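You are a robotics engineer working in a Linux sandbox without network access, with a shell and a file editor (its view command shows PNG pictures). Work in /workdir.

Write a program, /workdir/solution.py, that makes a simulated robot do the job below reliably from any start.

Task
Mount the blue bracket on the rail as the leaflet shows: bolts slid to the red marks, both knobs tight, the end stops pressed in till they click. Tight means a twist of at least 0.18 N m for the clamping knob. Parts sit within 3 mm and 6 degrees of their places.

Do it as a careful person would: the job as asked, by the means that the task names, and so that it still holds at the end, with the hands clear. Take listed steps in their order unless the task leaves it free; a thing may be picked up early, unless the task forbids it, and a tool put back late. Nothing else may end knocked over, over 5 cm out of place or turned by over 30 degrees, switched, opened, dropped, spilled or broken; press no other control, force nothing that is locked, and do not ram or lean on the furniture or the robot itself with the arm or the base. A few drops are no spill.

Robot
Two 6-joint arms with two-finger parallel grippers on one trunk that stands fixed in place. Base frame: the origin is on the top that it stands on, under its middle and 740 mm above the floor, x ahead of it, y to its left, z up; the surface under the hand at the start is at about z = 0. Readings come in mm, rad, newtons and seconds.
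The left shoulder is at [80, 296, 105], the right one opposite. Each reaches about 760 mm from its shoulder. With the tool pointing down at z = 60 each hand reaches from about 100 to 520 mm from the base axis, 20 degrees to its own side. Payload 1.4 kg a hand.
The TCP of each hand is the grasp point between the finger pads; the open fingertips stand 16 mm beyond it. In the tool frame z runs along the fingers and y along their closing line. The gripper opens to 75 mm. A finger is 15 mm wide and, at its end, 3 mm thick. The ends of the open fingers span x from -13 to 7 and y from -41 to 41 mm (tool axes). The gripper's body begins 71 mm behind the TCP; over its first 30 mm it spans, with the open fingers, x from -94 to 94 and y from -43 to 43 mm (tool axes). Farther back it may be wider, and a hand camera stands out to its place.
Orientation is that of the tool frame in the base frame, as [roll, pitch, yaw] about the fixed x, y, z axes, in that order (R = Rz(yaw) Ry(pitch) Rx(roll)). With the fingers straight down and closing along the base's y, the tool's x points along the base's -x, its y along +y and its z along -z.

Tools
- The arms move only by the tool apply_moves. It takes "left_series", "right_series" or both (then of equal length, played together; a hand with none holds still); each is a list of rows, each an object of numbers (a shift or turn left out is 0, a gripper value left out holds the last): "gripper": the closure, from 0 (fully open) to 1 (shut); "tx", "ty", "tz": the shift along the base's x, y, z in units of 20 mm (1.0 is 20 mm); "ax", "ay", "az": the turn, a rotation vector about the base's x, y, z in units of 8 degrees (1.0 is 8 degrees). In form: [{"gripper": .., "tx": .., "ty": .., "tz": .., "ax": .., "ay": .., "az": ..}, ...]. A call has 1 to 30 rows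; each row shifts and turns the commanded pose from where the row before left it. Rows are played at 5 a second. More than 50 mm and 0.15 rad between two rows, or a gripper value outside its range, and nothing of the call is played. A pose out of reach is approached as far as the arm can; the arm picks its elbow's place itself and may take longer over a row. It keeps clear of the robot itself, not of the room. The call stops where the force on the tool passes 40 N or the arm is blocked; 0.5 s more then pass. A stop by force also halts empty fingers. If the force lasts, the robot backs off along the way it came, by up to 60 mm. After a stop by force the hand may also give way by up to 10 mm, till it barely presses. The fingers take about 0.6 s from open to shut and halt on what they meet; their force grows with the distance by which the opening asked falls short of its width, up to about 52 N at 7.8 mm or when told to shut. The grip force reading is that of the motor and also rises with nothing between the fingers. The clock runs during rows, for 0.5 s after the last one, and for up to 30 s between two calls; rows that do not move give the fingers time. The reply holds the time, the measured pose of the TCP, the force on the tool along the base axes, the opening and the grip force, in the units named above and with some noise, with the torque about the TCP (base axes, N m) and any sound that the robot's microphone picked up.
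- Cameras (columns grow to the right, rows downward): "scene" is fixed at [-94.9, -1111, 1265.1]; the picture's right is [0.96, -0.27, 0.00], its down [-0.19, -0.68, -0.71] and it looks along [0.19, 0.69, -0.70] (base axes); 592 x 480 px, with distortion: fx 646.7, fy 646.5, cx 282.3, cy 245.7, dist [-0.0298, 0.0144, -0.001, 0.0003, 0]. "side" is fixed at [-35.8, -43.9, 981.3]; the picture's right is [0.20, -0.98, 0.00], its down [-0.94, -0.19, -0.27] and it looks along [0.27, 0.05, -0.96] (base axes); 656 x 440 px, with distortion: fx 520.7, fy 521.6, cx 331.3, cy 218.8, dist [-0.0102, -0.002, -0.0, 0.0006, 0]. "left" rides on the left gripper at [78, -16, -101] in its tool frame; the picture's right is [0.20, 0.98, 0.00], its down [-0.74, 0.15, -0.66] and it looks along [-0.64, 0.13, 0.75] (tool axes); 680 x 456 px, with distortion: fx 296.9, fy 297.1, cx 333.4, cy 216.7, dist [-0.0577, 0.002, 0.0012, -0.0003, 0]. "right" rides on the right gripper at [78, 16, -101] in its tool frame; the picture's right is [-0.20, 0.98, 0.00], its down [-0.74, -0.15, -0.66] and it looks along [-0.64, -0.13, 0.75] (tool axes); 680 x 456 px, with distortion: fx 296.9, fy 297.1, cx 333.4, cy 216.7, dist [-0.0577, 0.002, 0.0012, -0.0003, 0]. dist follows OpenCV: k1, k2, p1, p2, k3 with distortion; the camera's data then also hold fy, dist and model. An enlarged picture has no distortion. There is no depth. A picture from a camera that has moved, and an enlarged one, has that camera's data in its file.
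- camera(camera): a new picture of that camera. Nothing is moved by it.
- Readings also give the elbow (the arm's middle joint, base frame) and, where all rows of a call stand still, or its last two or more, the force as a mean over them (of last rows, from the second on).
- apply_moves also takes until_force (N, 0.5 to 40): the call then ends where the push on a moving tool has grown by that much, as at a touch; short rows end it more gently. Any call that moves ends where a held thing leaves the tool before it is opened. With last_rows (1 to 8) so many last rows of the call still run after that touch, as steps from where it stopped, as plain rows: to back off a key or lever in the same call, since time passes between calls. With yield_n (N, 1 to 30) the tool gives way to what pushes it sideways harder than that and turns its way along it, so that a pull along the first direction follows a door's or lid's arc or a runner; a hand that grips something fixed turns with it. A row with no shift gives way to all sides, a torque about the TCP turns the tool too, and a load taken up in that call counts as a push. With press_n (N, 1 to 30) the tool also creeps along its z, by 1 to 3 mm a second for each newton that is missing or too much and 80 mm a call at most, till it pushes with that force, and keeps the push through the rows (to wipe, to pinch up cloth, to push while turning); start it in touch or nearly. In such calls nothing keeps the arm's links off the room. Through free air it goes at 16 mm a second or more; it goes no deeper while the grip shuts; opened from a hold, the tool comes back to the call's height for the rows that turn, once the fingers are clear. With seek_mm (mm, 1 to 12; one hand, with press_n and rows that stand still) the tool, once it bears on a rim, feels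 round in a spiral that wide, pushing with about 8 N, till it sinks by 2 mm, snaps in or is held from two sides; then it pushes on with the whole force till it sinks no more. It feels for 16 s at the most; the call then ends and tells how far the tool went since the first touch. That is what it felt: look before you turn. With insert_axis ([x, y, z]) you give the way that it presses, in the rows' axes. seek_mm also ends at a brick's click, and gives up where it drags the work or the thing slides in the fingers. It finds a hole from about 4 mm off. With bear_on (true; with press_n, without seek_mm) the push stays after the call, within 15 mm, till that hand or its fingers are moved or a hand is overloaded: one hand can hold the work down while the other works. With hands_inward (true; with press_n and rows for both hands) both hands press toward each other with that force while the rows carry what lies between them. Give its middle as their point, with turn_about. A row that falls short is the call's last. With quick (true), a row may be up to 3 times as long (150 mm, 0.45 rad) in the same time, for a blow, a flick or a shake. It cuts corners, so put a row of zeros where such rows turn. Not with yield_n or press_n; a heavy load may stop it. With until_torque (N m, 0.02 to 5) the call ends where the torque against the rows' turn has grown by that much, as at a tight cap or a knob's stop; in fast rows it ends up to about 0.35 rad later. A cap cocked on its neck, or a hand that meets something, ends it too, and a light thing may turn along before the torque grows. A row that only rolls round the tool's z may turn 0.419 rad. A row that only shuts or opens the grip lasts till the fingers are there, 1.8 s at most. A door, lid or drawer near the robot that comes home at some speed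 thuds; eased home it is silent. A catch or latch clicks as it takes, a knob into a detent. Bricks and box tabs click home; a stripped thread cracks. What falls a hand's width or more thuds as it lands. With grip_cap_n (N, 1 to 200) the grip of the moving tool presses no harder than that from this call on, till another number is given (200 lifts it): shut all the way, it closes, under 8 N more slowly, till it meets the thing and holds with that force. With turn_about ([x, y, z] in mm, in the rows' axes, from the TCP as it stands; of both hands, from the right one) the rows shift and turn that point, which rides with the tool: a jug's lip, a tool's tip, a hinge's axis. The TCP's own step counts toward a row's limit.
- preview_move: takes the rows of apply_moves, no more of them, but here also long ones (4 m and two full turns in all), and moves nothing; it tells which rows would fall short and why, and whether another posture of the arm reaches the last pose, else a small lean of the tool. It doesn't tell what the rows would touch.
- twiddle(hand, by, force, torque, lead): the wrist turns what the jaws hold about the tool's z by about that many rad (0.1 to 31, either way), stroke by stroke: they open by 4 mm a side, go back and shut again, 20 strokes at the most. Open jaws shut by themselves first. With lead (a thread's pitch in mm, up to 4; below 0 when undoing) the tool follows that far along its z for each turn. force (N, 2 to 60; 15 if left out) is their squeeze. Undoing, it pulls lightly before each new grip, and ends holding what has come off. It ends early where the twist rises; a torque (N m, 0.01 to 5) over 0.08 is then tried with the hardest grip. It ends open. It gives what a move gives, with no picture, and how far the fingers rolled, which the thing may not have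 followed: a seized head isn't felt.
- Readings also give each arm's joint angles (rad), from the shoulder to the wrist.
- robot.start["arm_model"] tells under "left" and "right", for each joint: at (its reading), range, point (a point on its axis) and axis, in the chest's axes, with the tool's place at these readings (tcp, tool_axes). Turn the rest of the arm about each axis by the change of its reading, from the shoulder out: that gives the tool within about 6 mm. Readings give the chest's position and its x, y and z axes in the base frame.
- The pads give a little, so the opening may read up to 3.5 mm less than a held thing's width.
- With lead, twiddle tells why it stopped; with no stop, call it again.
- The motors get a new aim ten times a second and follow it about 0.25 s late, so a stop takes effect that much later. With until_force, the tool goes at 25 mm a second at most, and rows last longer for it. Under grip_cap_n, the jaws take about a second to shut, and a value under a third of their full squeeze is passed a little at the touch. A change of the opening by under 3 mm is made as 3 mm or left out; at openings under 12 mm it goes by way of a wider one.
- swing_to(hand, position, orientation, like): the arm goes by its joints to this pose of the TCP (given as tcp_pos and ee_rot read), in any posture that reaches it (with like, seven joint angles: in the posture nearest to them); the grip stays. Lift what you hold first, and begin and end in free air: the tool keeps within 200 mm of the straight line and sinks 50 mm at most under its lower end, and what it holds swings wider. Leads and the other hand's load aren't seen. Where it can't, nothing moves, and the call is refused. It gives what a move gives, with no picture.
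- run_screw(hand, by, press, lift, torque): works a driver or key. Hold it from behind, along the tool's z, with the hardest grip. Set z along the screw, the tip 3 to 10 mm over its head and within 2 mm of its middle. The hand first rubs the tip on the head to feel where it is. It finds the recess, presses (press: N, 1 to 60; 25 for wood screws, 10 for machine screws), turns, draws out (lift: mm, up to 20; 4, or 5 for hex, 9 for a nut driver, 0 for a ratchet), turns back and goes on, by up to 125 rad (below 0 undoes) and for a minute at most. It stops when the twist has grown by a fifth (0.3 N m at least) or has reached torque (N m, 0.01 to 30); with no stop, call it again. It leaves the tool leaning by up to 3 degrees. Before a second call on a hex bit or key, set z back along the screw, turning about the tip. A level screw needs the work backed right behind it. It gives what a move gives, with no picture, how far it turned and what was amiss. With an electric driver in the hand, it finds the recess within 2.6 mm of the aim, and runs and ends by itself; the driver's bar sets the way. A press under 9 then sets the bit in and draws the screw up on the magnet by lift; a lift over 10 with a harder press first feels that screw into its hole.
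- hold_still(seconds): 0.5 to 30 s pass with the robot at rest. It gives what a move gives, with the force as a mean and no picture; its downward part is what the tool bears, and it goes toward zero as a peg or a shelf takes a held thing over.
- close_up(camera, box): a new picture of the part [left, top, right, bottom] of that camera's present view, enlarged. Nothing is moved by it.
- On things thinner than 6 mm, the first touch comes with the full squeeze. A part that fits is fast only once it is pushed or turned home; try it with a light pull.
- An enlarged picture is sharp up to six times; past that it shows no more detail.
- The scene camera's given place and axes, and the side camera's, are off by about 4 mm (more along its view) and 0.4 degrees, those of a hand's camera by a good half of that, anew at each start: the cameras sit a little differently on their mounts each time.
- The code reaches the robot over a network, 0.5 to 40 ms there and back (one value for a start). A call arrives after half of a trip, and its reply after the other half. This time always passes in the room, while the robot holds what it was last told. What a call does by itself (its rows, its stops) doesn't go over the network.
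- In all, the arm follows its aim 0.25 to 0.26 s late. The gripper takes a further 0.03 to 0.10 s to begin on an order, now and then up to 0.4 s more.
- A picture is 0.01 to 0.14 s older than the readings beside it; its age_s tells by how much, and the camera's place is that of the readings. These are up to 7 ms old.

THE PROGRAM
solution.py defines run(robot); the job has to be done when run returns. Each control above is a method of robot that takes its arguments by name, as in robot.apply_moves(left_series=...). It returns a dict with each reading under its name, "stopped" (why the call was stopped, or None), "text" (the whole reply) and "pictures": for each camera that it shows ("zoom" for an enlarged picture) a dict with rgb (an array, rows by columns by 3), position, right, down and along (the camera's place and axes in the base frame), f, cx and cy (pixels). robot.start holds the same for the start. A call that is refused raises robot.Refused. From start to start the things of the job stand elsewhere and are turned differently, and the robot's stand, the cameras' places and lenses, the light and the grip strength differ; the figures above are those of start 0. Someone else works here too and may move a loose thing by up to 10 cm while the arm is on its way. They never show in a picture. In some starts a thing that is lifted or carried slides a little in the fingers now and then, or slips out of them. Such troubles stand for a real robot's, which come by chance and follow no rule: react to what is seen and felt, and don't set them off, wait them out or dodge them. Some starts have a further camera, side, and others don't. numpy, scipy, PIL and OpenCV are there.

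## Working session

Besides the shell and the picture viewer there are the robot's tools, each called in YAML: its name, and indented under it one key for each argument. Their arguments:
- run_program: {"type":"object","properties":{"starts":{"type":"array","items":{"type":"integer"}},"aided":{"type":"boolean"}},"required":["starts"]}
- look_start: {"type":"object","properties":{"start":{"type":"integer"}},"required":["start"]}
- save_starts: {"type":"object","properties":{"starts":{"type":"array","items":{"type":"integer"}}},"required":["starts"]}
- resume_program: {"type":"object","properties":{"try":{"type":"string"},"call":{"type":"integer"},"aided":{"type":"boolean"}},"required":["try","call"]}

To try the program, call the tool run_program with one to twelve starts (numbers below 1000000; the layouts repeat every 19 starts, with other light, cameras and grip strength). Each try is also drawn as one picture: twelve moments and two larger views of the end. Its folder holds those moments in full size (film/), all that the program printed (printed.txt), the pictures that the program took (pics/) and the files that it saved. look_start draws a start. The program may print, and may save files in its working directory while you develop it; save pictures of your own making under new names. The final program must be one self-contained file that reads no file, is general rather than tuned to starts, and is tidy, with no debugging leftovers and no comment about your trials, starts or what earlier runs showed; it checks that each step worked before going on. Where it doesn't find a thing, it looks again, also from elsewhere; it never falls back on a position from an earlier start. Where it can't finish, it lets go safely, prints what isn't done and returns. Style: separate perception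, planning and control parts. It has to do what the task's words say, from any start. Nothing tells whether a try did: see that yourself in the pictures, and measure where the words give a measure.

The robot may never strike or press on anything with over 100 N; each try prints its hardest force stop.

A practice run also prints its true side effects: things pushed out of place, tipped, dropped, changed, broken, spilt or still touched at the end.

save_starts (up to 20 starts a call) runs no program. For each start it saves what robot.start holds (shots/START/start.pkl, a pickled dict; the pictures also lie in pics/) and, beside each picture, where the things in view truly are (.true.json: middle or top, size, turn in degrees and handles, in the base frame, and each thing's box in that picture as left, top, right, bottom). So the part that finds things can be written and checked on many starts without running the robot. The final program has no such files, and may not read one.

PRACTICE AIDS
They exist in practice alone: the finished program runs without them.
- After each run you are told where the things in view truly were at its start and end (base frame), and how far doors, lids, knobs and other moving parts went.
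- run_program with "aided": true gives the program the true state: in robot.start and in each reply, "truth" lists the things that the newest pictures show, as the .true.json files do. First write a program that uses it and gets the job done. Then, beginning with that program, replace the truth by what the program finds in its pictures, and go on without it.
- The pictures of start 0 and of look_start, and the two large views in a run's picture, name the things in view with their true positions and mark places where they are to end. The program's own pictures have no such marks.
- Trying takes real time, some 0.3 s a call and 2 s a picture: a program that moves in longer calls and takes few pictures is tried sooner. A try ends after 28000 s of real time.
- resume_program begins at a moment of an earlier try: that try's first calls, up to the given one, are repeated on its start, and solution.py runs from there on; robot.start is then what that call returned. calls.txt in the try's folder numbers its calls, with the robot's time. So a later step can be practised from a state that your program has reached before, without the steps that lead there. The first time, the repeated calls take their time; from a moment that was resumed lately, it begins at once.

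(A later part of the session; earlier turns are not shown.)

```bash
cd /workdir; cat src/g_job.py
```

```text
SEATED_SPREADS = {BOLT: (2, 0.4, 0.2, 0.005, 0.005, 0.05), BRACKET: (2, 1, 0.5, 0.01, 0.01, 0.03),
                  WASHER: (2, 1, 1, 0.02, 0.02, 0.01), KNOB: (2, 0.6, 1, 0.01, 0.01, 0.1),
                  STOP: (2, 0.5, 1, 0.015, 0.015, 0.04)}


class Handler(Surveyor):
    """Takes parts, keeps track of them in the fingers and brings them to poses on the rail."""

    def __init__(self, robot):
        super().__init__(robot)
        self.lost = []     # parts that are no longer where they were
        self.failed = []   # transfers that were begun and not finished

    def fetch(self, part, ends):
        """Take a part in the way that suits its next move and return that plan; None if it needn't be carried.

        The part is seen anew from over each planned grasp, until the plan stays the same.
        """
        scene, liked, transfer, over = self.scene, [], None, np.eye(4)
        try:
            for k in range(6):
                transfer = plan_transfer(scene, part, ends, [(old, 3) for old in self.failed] + liked)
                arm, hover = transfer.arm, moved(part.pose @ transfer.grasp, RAISE * Z)
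                off = difference(hover, over)
                log("plan", part.kind.name, arm.side, "%.1f" % transfer.cost, "end", transfer.end, "lean %.0f" % (angle_between(hover[:3, 2], -Z) / DEG), hover[:3, 3], transfer.opening, None if transfer.relay is None else transfer.relay[:3, 3])
                if liked and arm is self.active and length(off[:3]) < 10 and length(off[3:]) < 0.25:
                    if transfer.shove is not None:
                        self.shove(transfer, part)
                        return None
                    self.take(transfer, part)
                    return transfer
                self.hover(arm, hover, transfer.opening)
                self.refresh(arm, part)
                if scene.adopt(part):
                    return None
                liked, over = [(transfer, -1.5 * 2.5 ** k)], hover
            raise Trouble(f"the {part.kind.name} isn't seen clearly")
        except Trouble:
            if part in scene.loose:
                scene.loose.remove(part)
                self.lost.append(part)
            raise
        finally:
            self.failed += [transfer] if transfer else []

    def hover(self, arm, tool, opening):
        self.use(arm)
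        arm.grip(opening)
        arm.travel(arm.chain.inverse(tool), self.scene.obstacles(arm))

    def refresh(self, arm, part):
        """Renew a loose part's pose from a close look."""
        kind, others = part.kind, self.scene.standing([part, *self.scene.boards])
        view = arm.look(around(part.centre, 1.2 * kind.shape.radius + 6))
        T, score = recognise(kind, view, others, np.r_[part.centre[:2], part.bottom], 20, part.pose)
        if score < FAIR:
            raise Trouble(f"the {kind.name} isn't where it was")
        part.pose = nearest_alike(kind, T, part.pose)

    def shove(self, transfer, part):
        """Come down beside a part, push it along and see how it lies then."""
        arm, start = transfer.arm, part.pose @ transfer.grasp
        arm.slide(moved(start, 24 * Z))
        arm.reach(arm.chain.inverse(moved(start, 24 * Z)), 1.5, 4)
        arm.slide(start, moved(start, transfer.shove), step=4)
        arm.slide(moved(start, 0.8 * transfer.shove), moved(start, 0.8 * transfer.shove + RAISE * Z))
        part.pose = moved(part.pose, SHOVE * unit(transfer.shove))
        self.refresh(arm, part)

    def take(self, transfer, part):
        """Come down to a part and lift it; fingertips that belong next to the floor are brought to touch it."""
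        arm, grasp = transfer.arm, part.pose @ transfer.grasp
        arm.grip(transfer.opening)
        for tool, tolerance in ((moved(grasp, 24 * Z), 1.5), (grasp, 0.9)):
            arm.slide(tool)
            arm.reach(arm.chain.inverse(tool), tolerance, 4)
        if transfer.low:
            arm.lower(5)
            arm.relax()
        log("at grasp", difference(arm.tool, grasp) * np.repeat([1, 1000], 3))
        self.grasp(arm, part.kind, inverse(transfer.grasp), transfer.width)
        self.scene.loose.remove(part)
        lifted = moved(arm.tool, RAISE * Z)
        arm.slide(lifted, step=5)
        arm.reach(arm.chain.inverse(lifted), 2, 2)
        self.see_held(arm)

    def grasp(self, arm, kind, in_hand, width):
        arm.grip(0)
        log("width", arm.opening, width)
        if not arm.grips(width):
            raise Trouble(f"the fingers missed the {kind.name}")
        arm.held, arm.width, arm.empty_sag = Thing(kind, in_hand), width, arm.sag

    def see_held(self, arm, others=()):
        """Renew the held part's pose in the fingers, where it may have slid."""
        kind, T, pads = arm.held.kind, arm.tool @ arm.held.pose, arm.tool @ shift(z=10)
        if not arm.grips(arm.width):
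            raise Trouble(f"the {kind.name} has slipped")
        view = arm.look(around(transform(T, kind.shape.centre), kind.shape.radius + 8))
        found = in_fingers(kind, T, view, others, pads)
        log("held", "%.2f" % found.score, difference(inverse(arm.tool) @ found.pose, arm.held.pose) * np.repeat([1, 1000], 3))
        if max(found.score, found.support) < 0.28:
            raise Trouble(f"the {kind.name} isn't seen in the fingers")
        arm.held.pose = inverse(arm.tool) @ found.pose

    def release(self, arm):
        arm.sag = arm.empty_sag
        arm.relax()
        arm.grip(arm.opening + 8)
        arm.held = None

    def set_down(self, arm, tool):
        """Leave the held part on the table, with the tool at about this pose."""
        held, tips = arm.held, transform(tool, both_fingers(arm.opening + 8))
        tool = moved(tool, -min(Thing(held.kind, tool @ held.pose).bottom, tips[:, 2].min()) * Z)
        above = arm.chain.inverse(moved(tool, RAISE * Z))
        arm.travel(above, self.scene.obstacles(arm))
        arm.reach(above, 2, 2)
        arm.slide(arm.chain.forward(arm.sunk(arm.chain.inverse(tool), -6)), step=5)
        arm.lower(9)
        part = Thing(held.kind, arm.tool @ held.pose)
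        self.release(arm)
        self.lost.append(part)
        arm.rise()
        self.refresh(arm, part)
        self.scene.loose.append(self.lost.pop())

    def see_rail(self, arm):
        """The rail's pose as this arm sees it now."""
        others = self.scene.on_rail() + arm.load()
        found = sight(RAIL, self.scene.rail, [arm.look()], others, (2, 2, 2, 0.008, 0.008, 0.01), reach=4)
        if found.support < 0.3:
            raise Trouble("the rail isn't where it was")
        return found.pose

    def see_mounted(self, arm, kind, end):
        """Renew the pose of a part on the rail; returns the rail's pose."""
        scene, rail = self.scene, self.see_rail(arm)
        T = rail @ scene.mounted[kind, end]
        view = arm.look(around(transform(T, kind.shape.centre), kind.shape.radius + 8))
        others = [(RAIL.shape, rail)] + scene.on_rail(rail, [(kind, end)]) + arm.load()
        found = sight(kind, T, [view], others, SEATED_SPREADS[kind], pose(rail[:3, :3], T[:3, 3]), 3)
        if found.score < GOOD or found.support < 0.3:
            turns = (-10, 0, 10) if kind is KNOB else (0,)
            starts = [moved(T, x * rail[:3, 0]) @ turn(Z, a * DEG) for x, a in grid((-5, -2.5, 0, 2.5, 5), turns)]
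            slid = best_of(sight(kind, start, [view], others, SEATED_SPREADS[kind], pose(rail[:3, :3], start[:3, 3]), 2)
                           for start in starts)
            found = slid if slid.score > found.score + 0.05 else found
        log("mounted", kind.name, end, "%.2f" % found.score, difference(inverse(rail) @ found.pose, place_of(kind, end)) * np.repeat([1, 1000], 3))
        if found.score < (0.28 if kind is BOLT else FAIR) or found.strain > 30:
            raise Trouble(f"the {kind.name} isn't seen on the rail")
        scene.mounted[kind, end] = inverse(rail) @ found.pose
        return rail

    def confirm(self, kind, end):
        """See that a part sits on the rail, if need be from other sides; else it counts as lost."""
        scene, arm = self.scene, self.active
        part = Thing(kind, scene.rail @ scene.mounted[kind, end])
        close = length(arm.tool[:3, 3] - part.centre) < 80
        for rank in (None, 0, 15, 30):
            if close if rank is None else self.view_from(arm, part.centre, 170, rank=rank):
                with suppress(Trouble):
                    self.see_mounted(arm, kind, end)
                    return
        del scene.mounted[kind, end]
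        self.lost.append(part)
        raise Trouble(f"the {kind.name} doesn't sit on the rail")

    def carry(self, arm, end):
        """Bring the held part over the start of its route, turned in the handiest of its alike ways."""
        held, bodies = arm.held, self.scene.obstacles(arm)
        route = self.scene.rail @ route_of(held.kind, end)
        costs = route_costs(arm, held.kind, route, inverse(held.pose)[None], arm.width, bodies, 1.0)[:, 0]
        if not np.isfinite(costs.min()):
            raise Trouble(f"the {held.kind.name} can't be brought to its place in this grasp")
        held.pose = held.pose @ inverse(held.kind.alike()[costs.argmin()])
        q = arm.chain.inverse(route[0] @ inverse(held.pose))
        arm.travel(q, bodies)
        arm.reach(q, 2, 2)

    def aim(self, arm, goal, height, tolerance):
        """Hold the part so that lowering it by `height` takes it to a goal in the rail's frame."""
        for k in range(8):
            self.see_held(arm)
            rail = self.see_rail(arm)
            if arm.line_up(rail @ goal @ inverse(arm.held.pose), height, tolerance * (1 + 0.15 * k)):
                return rail
        raise Trouble(f"the {arm.held.kind.name} can't be held steady over its place")

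    def meet(self, arm, kind, end, grasp, height, tolerance):
        """Hold the empty hand so that lowering it by `height` takes it to a grasp of a part on the rail."""
        for k in range(8):
            rail = self.see_mounted(arm, kind, end)
            place = pose(p=self.scene.mounted[kind, end][:3, 3])
            if arm.line_up(rail @ place @ grasp, height, tolerance * (1 + 0.15 * k)):
                return rail
        raise Trouble(f"the hand can't be held steady over the {kind.name}")

    def held_on(self, arm, rail):
        """The held part's pose in the rail's frame."""
        return inverse(rail) @ arm.tool @ arm.held.pose

    def push(self, arm, rail, goal, step):
        """Slide the held part along the rail in steps, each corrected by the readings.

        Where it sticks, it is pushed harder and waggled, and at last left there.
        """
        now = self.held_on(arm, rail)
        way, extra, aside, stuck = np.sign(goal[0, 3] - now[0, 3]), 0.0, 0.0, 0
        for _ in range(30):
            ahead = min(way * (goal[0, 3] - now[0, 3]), step)
            if ahead < 0.4 or stuck > 6:
                break
            waggle = (stuck > 2) * (-1) ** stuck
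            aim = moved(goal, (now[0, 3] - goal[0, 3] + way * (ahead + extra), aside + 2 * waggle, -2))
            commands = arm.leading(arm.line(arm.tool, rail @ aim @ inverse(arm.held.pose), 3))
            arm.play(commands + commands[-1:])
            before, now = now, self.held_on(arm, rail)
            went = way * (now[0, 3] - before[0, 3])
            extra, stuck = np.clip(extra + 0.7 * (ahead - went), -1, 12), (stuck + 1) * (went < 0.25 * ahead)
            aside = np.clip(aside - 0.6 * (now[1, 3] - goal[1, 3] - waggle), -4, 4)
            log("  push", now[:3, 3] - goal[:3, 3] * (0, 1, 1), difference(now, goal)[3:] * 1000, "extra %.1f aside %.1f" % (extra, aside), arm.wrench[:3])
        arm.relax()

    def leave(self, arm, end, rail, height=None):
        """Let go of the held part on the rail."""
        kind, held = arm.held.kind, flattened(self.held_on(arm, rail))
        height = place_of(kind, end)[2, 3] if height is None else height
        self.scene.mounted[kind, end] = moved(held, (0, -held[1, 3], height))
        self.release(arm)
        arm.rise()


TIGHT = 0.32          # N m, well over what is asked for, as the twist is only reckoned
FIRST_TURN = 27 * DEG
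MOST_STROKES = 80


class Fitter(Handler):
    """Mounts the parts and makes them fast."""

    def __init__(self, robot):
        super().__init__(robot)
        self.clicked = set()   # the ends whose stops have clicked

    def mount_bolt(self, arm, end):
        """Set the bolt on the end block, head across the rail, and slide it along the slot."""
        landing = shift(end * LANDING, 0, SLOT_FLOOR)
        for _ in range(4):
            rail = self.aim(arm, landing, 5, 1.0)
            arm.lower(7)
            self.push(arm, rail, shift(end * (SLOT_END - 10), 0, SLOT_FLOOR), 3)
            if end * self.held_on(arm, rail)[0, 3] < SLOT_END - 4:
                self.slide_home(arm, end, rail)
                return
            self.push(arm, rail, landing, 8)
            arm.lower(-6)
        raise Trouble("the bolt doesn't enter the slot")

    def slide_home(self, arm, end, rail):
        """Slide the held part along the rail to its place and leave it there."""
        goal = place_of(arm.held.kind, end)
        try:
            for k in range(5):
                self.push(arm, rail, goal, 10)
                rail = self.see_rail(arm)
                self.see_held(arm, [(RAIL.shape, rail)] + self.scene.on_rail(rail))
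                log("short", (goal - self.held_on(arm, rail))[0, 3])
                if abs(goal - self.held_on(arm, rail))[0, 3] < 0.8 + 0.2 * k:
                    break
        finally:
            self.leave(arm, end, rail)

    def adjust(self, kind, end):
        """Take hold of a part that is a little off its place and slide it there."""
        scene = self.scene
        arm, grasp, width = plan_slide(scene, kind, end)
        self.hover(arm, moved(scene.rail @ scene.mounted[kind, end] @ grasp, RAISE * Z), width + SPARE_OPENING)
        rail = self.meet(arm, kind, end, grasp, 16, 1.2)
        arm.lower(16)
        self.grasp(arm, kind, inverse(grasp), width)
        del scene.mounted[kind, end]
        self.slide_home(arm, end, rail)

    def enter(self, arm, end, tolerance, depth=4.0, angle=0.0):
        """Lower the held part by a depth over the bolt at one end, or over both; returns the rail's pose and the tip.

        A miss may drag the bolt along its slot, so the bolt is seen anew before each attempt.
        """
        for k in range(7):
            with suppress(Trouble):
                if end:
                    self.see_mounted(arm, BOLT, end)
            tip = self.scene.bolt_tip(end)
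            aside = (k > 1) * np.array([np.cos(2.5 * k), np.sin(2.5 * k), 0])
            rail = self.aim(arm, pose(p=tip + aside - 2 * Z) @ turn(Z, angle), 6, tolerance)
            arm.lower(12)
            log("entered", self.held_on(arm, rail)[:3, 3] - tip)
            if self.held_on(arm, rail)[2, 3] < tip[2] - depth:
                return rail, tip
            arm.lower(-30, 5)
        raise Trouble(f"the {arm.held.kind.name} doesn't go on")

    def mount_bracket(self, arm, end):
        place = place_of(BRACKET, end)
        rail, _ = self.enter(arm, end, 0.8)
        arm.slide(rail @ moved(place, 3 * Z) @ inverse(arm.held.pose), step=3)
        rail = self.aim(arm, place, 3, 0.8)
        arm.lower(9)
        log("lowered", self.held_on(arm, rail)[:3, 3])
        self.leave(arm, end, rail)

    def mount_washer(self, arm, end):
        rail, _ = self.enter(arm, end, 0.5)
        self.leave(arm, end, rail)

    def mount_stop(self, arm, end):
        place = place_of(STOP, end)
        for _ in range(4):
            rail, clicks = self.aim(arm, moved(place, (TAB - 2) * Z), 6, 0.6), arm.clicks
            arm.lower(13)
            log("lowered", self.held_on(arm, rail)[:3, 3])
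            if arm.clicks > clicks or self.held_on(arm, rail)[2, 3] < RAIL_TOP + 2.5:
                self.leave(arm, end, rail)
                if arm.clicks > clicks:
                    self.clicked.add(end)
                return
            arm.lower(-10)
        raise Trouble("the end stop doesn't enter the slot")

    def mount_knob(self, arm, end):
        """Set the knob on its bolt and turn it until a light pull shows that the thread has taken."""
        scene, grasp = self.scene, inverse(arm.held.pose)
        tip, bodies = scene.bolt_tip(end), scene.obstacles(arm)
        _, (first, last) = plan_stroke(arm, scene.rail @ pose(p=tip - 4 * Z), grasp, bodies)
        for k in range(6):
            arm.travel(arm.chain.inverse(scene.rail @ pose(p=tip + 28 * Z) @ turn(Z, first) @ grasp), bodies)
            (rail, tip), taken = self.enter(arm, end, 0.6, 1.3, first), True
            try:
                self.start_thread(arm, rail, first, max(last, first - FIRST_TURN * (1 + k)))
                arm.lower(-13)
                log("pulled", self.held_on(arm, rail)[:3, 3])
                taken = self.held_on(arm, rail)[2, 3] < tip[2] + 2
            finally:
                if taken:
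                    self.leave(arm, end, rail, tip[2] - 2.5)
            if taken:
                return
            arm.rise()
        raise Trouble("the knob doesn't take on its bolt")

    def start_thread(self, arm, rail, first, last):
        """Turn the held knob with a light push, bit by bit, so that it doesn't stray off the bolt's tip."""
        seat, trim, angles = self.held_on(arm, rail)[:3, 3], -4 * Z, np.r_[first, spaced(first, last, 0.2)]
        for start, angle in zip(angles, angles[1:]):
            path = rail @ pose(p=seat + trim) @ turn(Z, spaced(start, angle, 0.07)) @ inverse(arm.held.pose)
            arm.play(arm.leading(arm.chain.inverse(path)))
            trim = trim - 0.5 * (self.held_on(arm, rail)[:3, 3] - seat) * (1, 1, 0)
            log("  start", "%.0f" % ((angle - first) / DEG), self.held_on(arm, rail)[:3, 3] - seat, trim)
        arm.relax()

    def tighten(self, end):
        """Run a knob down stroke by stroke; where it gets tight off its mark, ease it and bring it there."""
        scene, mark = self.scene, end * MARK
        arm, (first, last) = plan_turning(scene, end)
        log("turning", arm.side, first / DEG, last / DEG)
        grasp = turn(Z, first) @ TURNING_GRASP
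        self.hover(arm, moved(scene.rail @ pose(p=scene.mounted[KNOB, end][:3, 3]) @ grasp, RAISE * Z), TURNING_OPENING)
        self.meet(arm, KNOB, end, grasp, 15, 1.0)
        arm.lower(15)
        screw, allowed = Screwing(angle=first), 1.5
        for _ in range(MOST_STROKES):
            self.stroke(arm, end, screw, *((last, first) if screw.tight else (first, last)))
            if screw.tight:
                self.see_mounted(arm, KNOB, end)
                if abs(scene.mounted[KNOB, end][0, 3] - mark) < allowed:
                    arm.rise()
                    return
                allowed += 0.25
        raise Trouble("the knob doesn't get tight")

    def stroke(self, arm, end, screw, start, finish):
        """Take the knob at one angle and turn it towards another, keeping it at its mark."""
        scene = self.scene
        arm.swivel(scene.rail @ pose(p=scene.mounted[KNOB, end][:3, 3]), TURNING_GRASP, screw.angle, start)
        rail = self.meet(arm, KNOB, end, turn(Z, start) @ TURNING_GRASP, 0, 1.8)
        knob, in_hand = scene.mounted[KNOB, end], inverse(TURNING_GRASP)
        screw.learn(knob[0, 3])
        in_hand[0, 3] = (inverse(arm.tool) @ rail @ knob)[0, 3]
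        self.grasp(arm, KNOB, in_hand, 31)
        seat, trim = place_of(KNOB, end)[2, 3], 0.0
        screw.gentle |= knob[2, 3] < seat + 1
        angle, screw.angle, screw.tight = start, start, False
        try:
            while abs(finish - angle) > 0.02:
                angle += np.clip(finish - angle, -screw.step, screw.step)
                turns = spaced(screw.angle, angle, 0.11)
                aims = end * MARK + screw.bias * (turns - start)
                path = rail @ pose(p=np.outer(aims + trim, X) + knob[2, 3] * Z) @ turn(Z, turns) @ inverse(in_hand)
                limit = {} if screw.gentle else {"until_torque": 0.25}
                stopped = arm.play(arm.leading(arm.chain.inverse(path)), **limit)
                now = self.held_on(arm, rail)
                screw.angle = angle + wrapped(heading(now[:3, 0]) - angle)
                trim = np.clip(trim - 0.5 * (now[0, 3] - aims[-1]), -2.5, 2.5)
                screw.feel(arm.wrench[5], finish < start, stopped)
                log("  turn", "%.0f" % ((screw.angle - start) / DEG), np.round(now[:3, 3] - (end * MARK, 0, 0), 1).tolist(), "aim %.1f trim %.1f twist %.2f" % (aims[-1] - end * MARK, trim, arm.wrench[5]), arm.opening)
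                if stopped or screw.tight:
                    break
        finally:
            turned, felt = screw.angle - start, self.held_on(arm, rail)[0, 3]
            screw.last = turned, felt
            height = max(knob[2, 3] + PITCH * turned / (2 * np.pi), seat)
            facing = turn(Z, heading(knob[:3, 0]) + turned)
            scene.mounted[KNOB, end] = shift(felt - screw.bias * turned, 0, height) @ facing
            arm.relax()
            arm.grip(TURNING_OPENING)
            arm.held = None

    def press_in(self, end, attempt):
        """Press an end stop down with the shut fingertips until it clicks."""
        scene = self.scene
        plans = plan_presses(scene, end)
        if not plans:
            raise Trouble("no way to press the end stop")
        arm, tool = plans[7 * attempt % len(plans)]
        self.hover(arm, moved(scene.rail @ place_of(STOP, end) @ tool, RAISE * Z), 0)
        self.meet(arm, STOP, end, tool, 6, 1.0)
        clicks = arm.clicks
        try:
            arm.lower(7)
            arm.press()
        finally:
            if arm.clicks > clicks:
                self.clicked.add(end)
        arm.rise()
        if end not in self.clicked:
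            raise Trouble("the end stop didn't click")


@dataclass
class Screwing:
    """What is learnt in the strokes that run a knob down."""
    angle: float                # where the hand stands
    bias: float = 0.0           # how far the readings stray along the rail, per rad of a stroke
    last: tuple = (0.0, 0.0)    # the last stroke's turn, and where it left the knob by the readings
    gentle: bool = False
    tight: bool = False
    idle: tuple = (0.1,)        # the twists that were felt while the knob ran freely
    twist: float = 0.0

    @property
    def step(self):
        """How far to turn before the twist is felt again."""
        return 0.6 if not self.gentle else 0.2 if abs(self.twist) < 0.08 else 0.1

    def learn(self, seen):
        turned, felt = self.last
        if abs(turned) > 0.7:
            self.bias = np.clip(self.bias + 0.4 * ((felt - seen) / turned - self.bias), -2.5, 2.5)

    def feel(self, twist, forward, stopped):
        if not self.gentle and not stopped:
            self.idle += (twist,)
        before, self.twist = self.twist, twist - np.median(self.idle)
        self.tight = forward and self.gentle and self.twist > TIGHT and before > TIGHT / 2
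        self.gentle |= stopped


STEPS = ((BOLT, SIDES), (BRACKET, (0,)), (WASHER, SIDES), (KNOB, SIDES), (STOP, SIDES))
MOST_STEPS, MOST_TROUBLES = 120, 25
MISHAPS = (Trouble, ValueError, IndexError, cv2.error)   # a fit or a plan may also fail numerically


class Job(Fitter):
    """Goes through the leaflet's steps in their order, and gets over mishaps."""

    def __init__(self, robot):
        super().__init__(robot)
        self.preparations = [self.wake, self.calibrate_arms, self.find_leaflet, self.find_things]
        self.done, self.attempts, self.troubled = set(), Counter(), False

    def undone(self):
        return [(kind, end) for kind, ends in STEPS for end in ends if (kind, end) not in self.done]

    def work(self):
        troubles = 0
        for _ in range(MOST_STEPS):
            if not self.undone() or troubles > MOST_TROUBLES:
                return
            try:
                self.step()
            except MISHAPS as trouble:
                print("Trouble:", trouble)
                log("TROUBLE", trouble if isinstance(trouble, Trouble) else __import__("traceback").format_exc())
                troubles, self.setbacks, self.troubled = troubles + 1, self.setbacks + 1, True

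    def step(self):
        mark(self)
        if self.troubled:
            self.recover()
        elif self.preparations:
            self.preparations[0]()
            del self.preparations[0]
        else:
            kind = self.undone()[0][0]
            ends = [end for other, end in self.undone() if other is kind]
            begun = [end for end in ends if (kind, end) in self.scene.mounted]
            if begun:
                self.finish(kind, begun[0])
            else:
                self.bring(kind, ends)

    def bring(self, kind, ends):
        """Move a loose part to the rail, or first to where it can be taken better."""
        hand = self.active.tool[:3, 3]
        parts = [part for part in self.scene.loose if part.kind is kind]
        if not parts:
            self.lost.append(Thing(kind, pose(p=hand)))
            raise Trouble(f"no {kind.name} was found")
        transfer = self.fetch(min(parts, key=lambda part: length(part.centre - hand)), ends)
        if transfer is None:
            return
        if transfer.relay is not None:
            self.set_down(transfer.arm, transfer.relay)
        else:
            mount = {BOLT: self.mount_bolt, BRACKET: self.mount_bracket, WASHER: self.mount_washer,
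                     KNOB: self.mount_knob, STOP: self.mount_stop}[kind]
            self.carry(transfer.arm, transfer.end)
            mount(transfer.arm, transfer.end)
        self.failed.clear()
        self.setbacks = 0

    def finish(self, kind, end):
        """Check a part that has been put on the rail, and move it to its place or make it fast."""
        self.confirm(kind, end)
        attempt = self.attempts[kind, end]
        self.attempts[kind, end] += 1
        off = abs((self.scene.mounted[kind, end] - place_of(kind, end))[0, 3])
        loose_stop = kind is STOP and end not in self.clicked
        if (kind in (BOLT, BRACKET) or loose_stop) and off > min(1.4 + 0.4 * attempt, 2.6):
            self.adjust(kind, end)
        elif loose_stop:
            self.press_in(end, attempt)
        else:
            if kind is KNOB:
                self.tighten(end)
            self.done.add((kind, end))
            log("DONE", kind.name, end)

    def recover(self):
        """Get the hand clear and empty, then look for what may have moved."""
        scene, arm = self.scene, self.active or self.arms[0]
        if arm.held and arm.opening < 1:
            self.lost.append(Thing(arm.held.kind, arm.tool @ arm.held.pose))
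            arm.held = None
        if arm.shut and not arm.held:
            arm.grip(arm.opening + 8)
        arm.regain()
        if arm.held:
            self.set_down(arm, plan_set_down(scene, arm))
            arm.regain()
        if not self.preparations:
            self.check_rail()
        while self.lost:
            if self.missing(self.lost[-1].kind):
                self.search(self.lost[-1].kind, self.lost[-1].centre)
            self.lost.pop()
        self.troubled = False

    def stand_clear(self):
        """Set down what is still held and take the hands away from the work."""
        self.lost.clear()
        if self.troubled:
            with suppress(*MISHAPS):
                self.recover()
        for arm in self.arms:
            with suppress(*MISHAPS):
                if arm.held:
                    below = Thing(arm.held.kind, arm.tool @ arm.held.pose)
                    arm.slide(moved(arm.tool, (self.scene.level(below.centre) - below.bottom) * Z))
                    self.release(arm)
                    arm.rise()
            with suppress(*MISHAPS):
                self.park(arm)


def run(robot):
    job = Job(robot)
    job.work()
    job.stand_clear()
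    for kind, end in job.undone():
        print("Not done:", kind.name, {-1: "at the rail's first end", 0: "", 1: "at the rail's second end"}[end])
    if not job.undone():
        print("The bracket is mounted: both knobs are tight and both end stops have clicked.")
```

```bash
cd /workdir; cat src/c_perception.py
```

```text
# =============================================================================
# PERCEPTION: colours, coarse search and exact fits of known shapes in pictures
# =============================================================================

CREASE = np.cos(50 * DEG)
SHAPE_ERROR = 0.12
LOOSE_SPREAD = (4, 4, 6, 0.08, 0.08, 0.15)
LEANING_SPREAD = (4, 4, 6, 0.2, 0.2, 0.2)
RAIL_SPREAD = (20, 20, 20, 0.1, 0.1, 0.1)
BOARD_SPREAD = (8, 8, 1, 0.005, 0.005, 0.05)
HELD_SPREAD = (1.2, 0.5, 1.2, 0.012, 0.025, 0.05)
SLIPPED_SPREAD = (3, 1, 4, 0.04, 0.2, 0.15)
FAINT = 0.4    # how much an edge counts that parts no colours
GOOD = 0.66    # the score from which a sighting leaves no doubt
CLEAR = 0.6    # from which a part counts as found
FAIR = 0.5     # from which a thing is believed to be where it is expected


def chroma(image):
    """Warmth runs from blue over grey to wood; hue from gold over wood and brown to red."""
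    red, green, blue = np.moveaxis(np.log(image + np.float32(8)), -1, 0)
    return red - blue, red - 2 * green + blue


def wood_chroma(picture):
    """The table's warmth, hue and brightness, from a picture whose upper half shows mostly the table."""
    image = picture["rgb"][:len(picture["rgb"]) // 2]
    warmth, hue = chroma(image)
    wooden = warmth > 0.7 * np.percentile(warmth, 75)
    return tuple(float(np.median(values[wooden])) for values in (warmth, hue, image.max(2)))


def colour_evidence(image, wood):
    """For each colour, how likely each pixel is to show it."""
    warmth, hue = chroma(image)
    hue, level = hue - wood[1], image.max(2)
    maps = np.full((WOOD + 1, *level.shape), 0.5, np.float32)
    glare = np.clip((level / wood[2] - 0.8) / 0.2, 0, 1)   # turns red to pink
    maps[RED] = expit((hue - 0.45 + 0.17 * glare) / 0.05) * expit((warmth - 0.2) / 0.05)
    maps[GOLD] = expit((-hue - 0.25) / 0.04) * expit((warmth - 0.2) / 0.05)
    maps[BLUE] = expit((-warmth - 0.25) / 0.05)
    grey = expit((0.55 * wood[0] - warmth) / 0.04) * (1 - maps[BLUE])
    maps[DARK] = grey * (0.4 + 0.6 * expit((110 - level) / 12))
    maps[METAL] = grey * expit((level - 75) / 10)
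    wooden = np.clip(1 - grey - maps[RED] - maps[GOLD] - maps[BLUE], 0, 1)
    maps[DARK] += wooden * 0.6 * expit((0.4 - level / wood[2]) / 0.05)   # black gloss mirrors the wood
    maps[BROWN] = wooden * expit((hue - 0.07) / 0.025)
    maps[WOOD] = wooden
    return maps


def stated_pose(picture):
    axes = np.array([picture["right"], picture["down"], picture["along"]], float).T
    return pose(Rotation.from_matrix(axes).as_matrix(), picture["position"])


def sample(image, pixels, outside=None):
    pixels = pixels.astype(np.float32)
    border = cv2.BORDER_REPLICATE if outside is None else cv2.BORDER_CONSTANT
    return cv2.remap(image, pixels[..., 0], pixels[..., 1], cv2.INTER_LINEAR, borderMode=border,
                     borderValue=outside or 0)


class Lens:
    """A camera's place and its projection."""

    def __init__(self, picture, camera_pose):
        self.pose, self.focal = camera_pose, float(picture["f"])
        self.middle = np.array([picture["cx"], picture["cy"]], float)
        self.size = np.array(picture["rgb"].shape[1::-1])

    @property
    def eye(self):
        return self.pose[:3, 3]

    def project(self, points):
        local = transform(inverse(self.pose), points)
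        return local[..., :2] / np.maximum(local[..., 2:], 1) * self.focal + self.middle

    def rays(self, pixels):
        return unit(np.c_[(pixels - self.middle) / self.focal, np.ones(len(pixels))]) @ self.pose[:3, :3].T

    def on_level(self, pixels, height):
        rays = self.rays(pixels)
        return self.eye + rays * ((height - self.eye[2]) / np.minimum(rays[:, 2:], -1e-3))

    def shows(self, points, margin=4):
        pixels = self.project(points)
        ahead = (points - self.eye) @ self.pose[:3, 2] > 10
        return ahead & (pixels > margin).all(-1) & (pixels < self.size - margin).all(-1)


class View(Lens):
    """A picture without distortion, with its colours and the bodies of the hand that took it."""

    def __init__(self, picture, camera_pose, wood, hand):
        super().__init__(picture, camera_pose)
        rgb, self.hand = np.ascontiguousarray(picture["rgb"]), hand
        if picture.get("dist") is not None:
            old, new = (np.array([[self.focal, 0, self.middle[0]], [0, fy, self.middle[1]], [0, 0, 1]])
                        for fy in (picture.get("fy", self.focal), self.focal))
            rgb = cv2.undistort(rgb, old, np.array(picture["dist"], float), None, new)
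        self.image = cv2.GaussianBlur(rgb.astype(np.float32), (0, 0), 0.7)
        self.colours = colour_evidence(self.image, wood)

    def silhouette(self, bodies, height=-np.inf):
        """The colour that the solids which rise above a height give each pixel; later ones cover earlier ones."""
        canvas = np.zeros(self.size[::-1], np.uint8)
        for shape, T in bodies:
            for edges, colour in facets(shape, T, self.eye):
                corners = self.ahead(edges)
                if len(corners) and edges[..., 2].max() > height:
                    paint(canvas, self.project(corners), colour)
        return canvas

    def ahead(self, edges):
        """The ends of the parts of these edges that lie before the camera."""
        depth = (edges - self.eye) @ self.pose[:3, 2] - 20
        cut = depth.prod(1) < 0
        share = depth[cut, :1] / (depth[cut, :1] - depth[cut, 1:])
        return np.vstack([edges[depth >= 0], edges[cut, 0] + share * (edges[cut, 1] - edges[cut, 0])])

    def hidden(self, others, colour=-1, height=-np.inf, margin=2):
        """Where a thing of this colour and at this height can't be told from the other bodies and the hand."""
        taller = (self.silhouette(others, height) > 0) | (self.silhouette(self.hand) > 0)
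        return grown(taller | (self.silhouette(others) == colour), margin)


def grown(mask, margin):
    return cv2.dilate(mask.astype(np.uint8), np.ones((2 * margin + 1,) * 2)) > 0


def paint(canvas, pixels, value):
    hull = cv2.convexHull(np.int32(np.clip(pixels, -100000, 100000) * 16))
    cv2.fillConvexPoly(canvas, hull, int(value), shift=4)


def looks_grey(normals, rays):
    """Polished steel looks grey only where it mirrors what is above the table."""
    slope = (rays * normals).sum(-1)
    return (slope < 0) & (rays[..., 2] > 2 * slope * normals[..., 2])


def facets(shape, T, eye):
    """The edges and colour of each solid, and after a polished one those of its faces that look grey."""
    for solid in shape.solids:
        edges = transform(T, solid.edges)
        yield edges, solid.colour
        if solid.colour == MIRROR:
            for plane in solid.planes:
                face = edges[(abs(solid.edges @ plane[:3] + plane[3]) < 1e-6).all(1)]
                if looks_grey(T[:3, :3] @ plane[:3], unit(face.mean((0, 1)) - eye)):
                    yield face, METAL


def cast(bodies, eye, rays):
    """The first hit of each ray: distance, normal, colour and the number of the body."""
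    n = len(rays)
    depth, normal, colour, owner = np.full(n, np.inf), np.zeros((n, 3)), np.zeros(n, int), np.full(n, -1)
    for k, (shape, T) in enumerate(bodies):
        d, facing, c = shape.cast(transform(inverse(T), eye), rays @ T[:3, :3])
        first = d < depth
        depth[first], normal[first], colour[first], owner[first] = d[first], facing[first] @ T[:3, :3].T, c[first], k
    colour[(colour == MIRROR) & looks_grey(normal, rays)] = METAL
    return depth, normal, colour, owner


class Outline:
    """Points on the visible edges of a shape, and the picture's edges within reach of each."""

    def __init__(self, shape, T, view, others, reach, spacing=4):
        self.view = view
        points, across = self.spread(shape, T, spacing)
        placed = transform(T, points)
        pixels, distance = view.project(placed), length(placed - view.eye)
        beside = view.rays(np.r_[pixels - 0.4 * across, pixels + 0.4 * across])
        depth, normal, colour, owner = (a.reshape(2, len(points), *a.shape[1:])
                                        for a in cast([(shape, T), *others, *view.hand], view.eye, beside))
        slack, own = 0.3 + 2.4 * distance / view.focal, owner == 0
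        on_shape = (own & (abs(depth - distance) < slack)).any(0) | (own[0] != own[1])
        depth = np.minimum(depth, 1e6)
        marked = ((colour[0] != colour[1]) | ((normal[0] * normal[1]).sum(1) < CREASE)
                  | (abs(depth[0] - depth[1]) > 2 * slack + 1))
        use = on_shape & marked & (np.minimum(depth.max(0), (depth + 2.5 * own).min(0)) > distance - slack)
        self.points, self.pixels, self.across = points[use], pixels[use], across[use]
        colours = np.where(own | (colour[0] == colour[1]), colour, UNKNOWN)[:, use]
        self.plain = np.where((colours[0] == colours[1]) | (colours <= MIRROR).all(0), FAINT, 1)
        self.offsets, self.weights = np.zeros((2, 0, 1))
        if use.any():
            self.match(colours, reach)

    def spread(self, shape, T, spacing):
        """Evenly spaced points on contours and creases, and the direction across each in the picture."""
        eye = transform(inverse(T), self.view.eye)
        facing = np.einsum("ekj,ej->ek", shape.edge_normals, eye - shape.edges[:, 0]) > 0
        crease = (shape.edge_normals[:, 0] * shape.edge_normals[:, 1]).sum(1) < CREASE
        contour = (facing[:, 0] != facing[:, 1]) & ~shape.edge_of_hole
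        edges = shape.edges[contour | crease & (facing.any(1) | shape.edge_of_hole)]
        ends = self.view.project(transform(T, edges))
        run = ends[:, 1] - ends[:, 0]
        total = np.r_[0, np.cumsum(np.minimum(length(run), 1200))]
        at = np.arange(spacing / 2, total[-1], spacing)
        k = np.searchsorted(total, at) - 1
        share = (at - total[k]) / (total[k + 1] - total[k])
        points = edges[k, 0] + share[:, None] * (edges[k, 1] - edges[k, 0])
        shown = self.view.shows(transform(T, points))
        return points[shown], (unit(run[k])[:, ::-1] * (-1, 1))[shown]

    def match(self, colours, reach):
        """Weigh the edges across each point by their contrast and by the colours on their sides."""
        steps = np.arange(-reach - 2, reach + 3)
        line = self.pixels[:, None] + steps[:, None] * self.across[:, None]
        along = 1.5 * self.across[:, None, ::-1] * (1, -1)
        profile = sum(sample(self.view.image, line + k * along) for k in (-1, 0, 1)) / 3
        slope = length(profile[:, 2:] - profile[:, :-2]) / 2
        before, here, after = slope[:, :-2], slope[:, 1:-1], slope[:, 2:]
        peak = (here >= before) & (here > after)
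        self.offsets = steps[2:-2] + peak * 0.5 * (before - after) / np.minimum(before - 2 * here + after, -1e-6)
        contrast = (here / (length(profile[:, 2:-2]) + 60)) ** 2
        column, row = np.moveaxis(np.clip(np.rint(line), 0, self.view.size - 1).astype(int), -1, 0)
        evidence = self.view.colours[colours[..., None], row, column]
        rise = evidence[..., 4:] - evidence[..., :-4]
        fitting = np.where(self.plain[:, None] < 1, 0.7, np.clip(0.45 + rise[1] - rise[0], 0.1, 1))
        self.weights = peak * fitting * contrast / (contrast + 0.05 ** 2)

    def pull(self, T, pivot, blur):
        """Per point: how far the nearby edges lie, how well they show, and its motion per twist."""
        placed, view = transform(T, self.points), self.view
        gaps = self.offsets - ((view.project(placed) - self.pixels) * self.across).sum(1)[:, None]
        near = self.weights * np.exp(-0.5 * (gaps / blur) ** 2)
        total = near.sum(1)
        local = transform(inverse(view.pose), placed)
        gain = np.c_[self.across, -(self.across * local[:, :2]).sum(1) / local[:, 2]] * view.focal / local[:, 2:]
        gain = gain @ view.pose[:3, :3].T
        return ((near * gaps).sum(1) / np.maximum(total, 1e-9), total / (total + 0.15) * np.sqrt(near.max(1)),
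                np.c_[gain, np.cross(placed - pivot, gain)])


@dataclass
class Sighting:
    pose: np.ndarray
    support: float        # the share of its outline that lies on edges of the picture
    strain: float         # how far it is from where it was expected, in squared spreads
    colouring: float = 0  # how much better its colour fits inside it than around it
    shown: float = 0      # the share of it that nothing hides

    @property
    def score(self):
        return self.support + 0.4 * self.colouring - 0.005 * min(self.strain, 16)


def best_of(sightings):
    return max(sightings, key=lambda sighting: sighting.score)


def fit(shape, T, views, others, spread, frame=None, reaches=(12, 6, 3)):
    """Move a shape from T until its edges lie on the pictures' edges.

    The six spreads say how far it may be off, along and about the axes of the frame. Its distance
    from the camera is judged by its size, which is trusted only as far as the shape is exact.
    """
    start = frame = pose(p=transform(T, shape.centre)) if frame is None else frame
    in_frame, axes = inverse(frame) @ T, np.kron(np.eye(2), frame[:3, :3])
    doubt = np.r_[transform(T, shape.centre) - views[0].eye, 0, 0, 0] * SHAPE_ERROR / shape.radius
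    stiffness = np.linalg.inv(axes @ np.diag(np.square(spread)) @ axes.T + np.outer(doubt, doubt))
    for reach in reaches:
        outlines = [Outline(shape, frame @ in_frame, view, others, reach) for view in views]
        if sum(len(outline.points) for outline in outlines) < 12:
            return Sighting(T, 0.0, 0.0)
        for blur in np.array([0.5, 0.5, 0.4, 0.4, 0.3, 0.3]) * reach:
            gap, weight, motion = map(np.concatenate,
                                      zip(*[o.pull(frame @ in_frame, frame[:3, 3], blur) for o in outlines]))
            weighted = motion.T * weight / (6 * blur ** 2)
            frame = nudged(frame, np.linalg.solve(weighted @ motion + stiffness,
                                                  weighted @ gap + stiffness @ difference(start, frame)))
    off, plain = difference(start, frame), np.concatenate([outline.plain for outline in outlines])
    frame = nudged(frame, doubt * (doubt @ stiffness @ off))
    return Sighting(frame @ in_frame, float(np.average(weight, weights=plain)), float(off @ stiffness @ off))


def colouring(kind, T, view, hidden):
    """The evidence for a thing's colours inside its silhouette less that around it, and the share of it that shows."""
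    painted = view.silhouette([(kind.shape, T)])
    band = max(3, int(3 * view.focal / length(T[:3, 3] - view.eye)))
    inside, around = (painted > MIRROR) & ~hidden, grown(painted, band) & (painted == 0) & ~hidden
    if inside.sum() < 20:
        return 0.0, 0.0
    own = view.colours[(painted[inside], *np.nonzero(inside))].mean()
    beside = view.colours[kind.colour][around].mean() if around.any() else 0
    return float(own - beside), float(1 - hidden[painted > 0].mean())


def edge_directions(image, faint):
    """Two maps that hold the doubled angle of the edge at each pixel, as a vector as long as the edge is clear."""
    image = cv2.GaussianBlur(np.float32(image), (0, 0), 1.0)
    down, right = np.gradient(np.atleast_3d(image), axis=(0, 1))
    xx, yy, xy = ((a * b).sum(2) for a, b in ((right, right), (down, down), (right, down)))
    return [xx_yy / (xx + yy + faint ** 2) for xx_yy in (xx - yy, 2 * xy)]


def coarse_poses(kind, views, hidden, seed, radius):
    """Match a thing's colours and edges on a level plane: for each rest, matches and poses, the best first.

    The seed is a point of the top that the thing lies on, within the radius of its middle.
    """
    shape, eye = kind.shape, views[0].eye
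    colours = sorted({kind.colour} | {solid.colour for solid in shape.solids} - {MIRROR})
    step, level = shape.radius / 30, seed[2] + (shape.centre[2] - shape.low[2])
    half, reach = 45, int(radius / step) + 1
    ticks = np.arange(-half - reach, half + reach + 1) * step
    plane = np.dstack([*np.meshgrid(ticks + seed[0], ticks + seed[1]), np.full((len(ticks),) * 2, level)])
    maps = seen = 0
    for view, covered in zip(views, hidden):
        pixels = view.project(plane)
        shown = sample(np.float32(~covered), pixels, 0)
        edges = edge_directions(np.log(sample(view.image, pixels) + 20), 0.06)
        maps = maps + shown * np.array([sample(view.colours[colour], pixels) - 0.4 for colour in colours] + edges)
        seen = seen + shown
    maps = maps / np.maximum(seen, 1)
    for rest in kind.rests:
        found, span = [], 2 * np.pi / (kind.folds if rest[1] % 180 == 0 else 1)
        for yaw in np.arange(0, span - 1e-6, min(10 * DEG, 7 / shape.radius)):
            T, canvas = kind.resting(rest, yaw, seed), np.zeros((2 * half + 1,) * 2, np.uint8)
            for edges, colour in facets(shape, T, eye):
                rays = edges.reshape(-1, 3) - eye
                shadow = eye + rays * (level - eye[2]) / np.minimum(rays[:, 2:], -1)
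                paint(canvas, (shadow - seed)[:, :2] / step + half, colour)
            rim = edge_directions(np.dstack([canvas > UNKNOWN, canvas > MIRROR]), 0.3)
            templates = np.float32([canvas == colour for colour in colours] + [2 * part for part in rim])
            match = sum(cv2.matchTemplate(*pair, cv2.TM_CCORR) for pair in zip(maps, templates))
            _, best, _, at = cv2.minMaxLoc(match)
            found.append((best, moved(T, np.r_[(np.array(at) - reach) * step, 0])))
        yield sorted(found, key=lambda pair: -pair[0])


def pose_gap(kind, A, B):
    """How far the corners of a thing are apart between two poses, its symmetry aside."""
    corners = kind.shape.corners
    return length(transform(A @ kind.alike(), corners) - transform(B, corners)).max(1).min()


def nearest_alike(kind, T, like):
    """Of the poses that look the same as T, the one turned most like another."""
    alike = T @ kind.alike()
    return alike[(alike[:, :3, :3] * like[:3, :3]).sum((1, 2)).argmax()]


def guessed(kind, T, views, others, spread, reach, hidden):
    """The sighting from a guess at a pose; it counts less if much is hidden, and nothing inside another body."""
    found = sight(kind, T, views, others, spread, reach=reach, hidden=hidden)
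    core = transform(found.pose, 0.7 * kind.shape.corners + 0.3 * kind.shape.centre)
    found.support *= min(1, found.shown / 0.6) * (room(core, 0, others, -np.inf) > -1.5)
    return found


def locate(kind, views, others, seed, radius, spread, tries=3, reach=2.5):
    """The best sighting of a thing that lies in any of its ways within a radius of the seed."""
    hidden = [view.hidden(others, kind.colour, seed[2] + 9) for view in views]
    ranked, starts = list(coarse_poses(kind, views, hidden, seed, radius)), []
    least = 0.7 * max(poses[0][0] for poses in ranked)
    for poses in ranked:
        own = []
        for match, T in poses:
            if match > least and len(own) < tries and all(pose_gap(kind, T, B) > kind.shape.radius / 12 for B in own):
                own.append(T)
        starts += own
    if not starts:
        return Sighting(np.eye(4), 0.0, 0.0)
    best = best_of(guessed(kind, T, views, others, spread, reach, hidden[0]) for T in starts)
    twins = best.pose @ np.array([np.eye(4), *kind.twins])
    again = best_of(guessed(kind, T, views, others, spread, reach, hidden[0]) for T in twins)
    again.strain += best.strain
    return best_of([best, again])


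def settled(kind, found, view, others):
    """The sighting with the part put level in its nearest way of lying, unless it is seen to lean."""
    T, centre = found.pose, transform(found.pose, kind.shape.centre)
    ups = np.vstack([kind.alike()[:, :3, :3] @ turn(axis, tilt * DEG)[2, :3] for axis, tilt in kind.rests])
    up = ups[(ups @ T[2, :3]).argmax()]
    if angle_between(up, T[2, :3]) > 15 * DEG:
        return found
    T = pose(aligning(T[:3, :3] @ up, Z) @ T[:3, :3])
    T = moved(T, centre - transform(T, kind.shape.centre))
    level = sight(kind, T, [view], others, (3, 3, 3, 0.008, 0.008, 0.1), reach=1.5)
    return level if level.support > found.support - 0.06 else found


def sight(kind, T, views, others, spread, frame=None, reach=2.5, hidden=None):
    """Fit a thing whose edges lie within a reach (in mm) of those at T, and judge the fit."""
    view = views[0]
    scale = view.focal / length(transform(T, kind.shape.centre) - view.eye)
    finest = max(3, 0.8 * scale)
    widest = max(1.5 * finest, reach * scale)
    reaches = np.rint(np.geomspace(widest, finest, 2 + int(np.log2(widest / finest)))).astype(int)
    found = fit(kind.shape, T, views, others, spread, frame, reaches)
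    if hidden is None:
        hidden = view.hidden(others, kind.colour, transform(T, kind.shape.centre)[2])
    found.colouring, found.shown = colouring(kind, found.pose, view, hidden)
    return found


def leaning(kind, found, view, others):
    """The sighting of a part, or a clearly better one in which it leans on something."""
    centre = transform(found.pose, kind.shape.centre)
    hidden = view.hidden(others, kind.colour, centre[2])
    axes = rotation(np.outer(np.arange(0, 360, 45) * DEG + heading(found.pose[:3, 2]), Z)) @ X
    starts = [turn(axis, tilt * DEG, centre) @ found.pose @ twin
              for axis in axes for tilt in (17, 32, 50) for twin in (np.eye(4), *kind.twins)]
    best = best_of(guessed(kind, T, [view], others, LEANING_SPREAD, 4, hidden) for T in starts)
    best = guessed(kind, best.pose, [view], others, LOOSE_SPREAD, 2.5, hidden)
    better = best.support > found.support + 0.05 and best.score > found.score + 0.05
    return best if better and best.shown > 0.8 else found


def thread_evidence(T, view):
    """How clearly the stripes of a thread show along the shank of a bolt at T, from 0 to 1."""
    heights, facing = np.arange(13, 28, 0.1), heading(transform(inverse(T), view.eye))
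    lines = rings([(5, z) for z in heights], facing + np.array([-0.3, 0, 0.3])).reshape(-1, 3, 3)
    level = np.log(sample(view.image, view.project(transform(T, lines))).sum(-1) + 30)
    level = (level - level.mean(0)) * np.hanning(len(heights))[:, None]
    waves = np.exp(2j * np.pi * np.outer(np.linspace(0.75, 1.3, 12) / PITCH, heights))
    return np.interp((4 * abs(waves @ level) / len(heights)).min(1).max(), (0.04, 0.15), (0, 1))


def recognise(kind, view, others, seed, radius, expected=None):
    """The pose of a loose part within a radius of the seed, and its score; an expected pose is tried too."""
    found = locate(kind, [view], others, seed, radius, LOOSE_SPREAD)
    if expected is not None:
        still = sight(kind, expected, [view], others, LOOSE_SPREAD, reach=4)
        found = found if found.score > still.score + 0.03 else still
    bonus = kind.faint + (0.14 * thread_evidence(found.pose, view) if kind is BOLT else 0)
    if found.score + bonus < FAIR - 0.05:
        return found.pose, found.score
    if found.score < GOOD + kind.vivid:
        found = leaning(kind, found, view, others)
    return settled(kind, found, view, others).pose, found.score + bonus


def in_fingers(kind, T, view, others, pads):
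    """The sighting of a part that is held at T, unless it is clearly seen to have slid or swung between the pads."""
    found = sight(kind, T, [view], others, HELD_SPREAD, pads)
    if found.support > 0.45 and found.strain < 6:
        return found
    slides = [shift(x, 0, z) @ turn(Y, tilt) for (x, z), tilt in itertools.product(
        ((0, 0), (0, 5), (0, -5), (4, 0), (-4, 0)), (-0.25, 0, 0.25))]
    slid = best_of(sight(kind, pads @ slide @ inverse(pads) @ T, [view], others, SLIPPED_SPREAD, pads, 4)
                   for slide in slides)
    again = sight(kind, slid.pose, [view], others, HELD_SPREAD, pads)
    clearly = 0.03 + 0.01 * pose_gap(kind, again.pose, found.pose)
    return again if again.score > found.score + clearly and again.support > found.support + clearly / 2 else found


def board_near(place, views, others):
    """The board that the views show near a place, or None."""
    views = sorted(views, key=lambda view: angle_between(place - view.eye, view.pose[:3, :3] @ (0, -0.3, 1)))[:4]
    found = [locate(kind, views, others, place * (1, 1, 0), 90, BOARD_SPREAD, 2, 6) for kind in BOARDS]
    best = int(np.argmax([sighting.score for sighting in found]))
    return Thing(BOARDS[best], found[best].pose) if found[best].score > 0.35 else None


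def patches(kind, view, hidden, level, least=0.1):
    """The places on a level plane of patches that have a thing's colour and about its size."""
    mask = ((view.colours[kind.colour] > 0.5) & ~hidden).astype(np.uint8)
    mask = cv2.morphologyEx(mask, cv2.MORPH_CLOSE, np.ones((3, 3)))
    _, _, stats, middles = cv2.connectedComponentsWithStats(mask)
    if len(stats) < 2:
        return np.zeros((0, 3))
    places = view.on_level(middles[1:], level)
    depth = (places - view.eye) @ view.pose[:3, 2]
    full = np.prod(np.sort(kind.shape.high - kind.shape.low)[1:])
    share = stats[1:, cv2.CC_STAT_AREA] * (depth / view.focal) ** 2 / full
    order = np.argsort(abs(np.log(share / 0.7)))
    return places[order][((share > least) & (share < 3))[order]]
```

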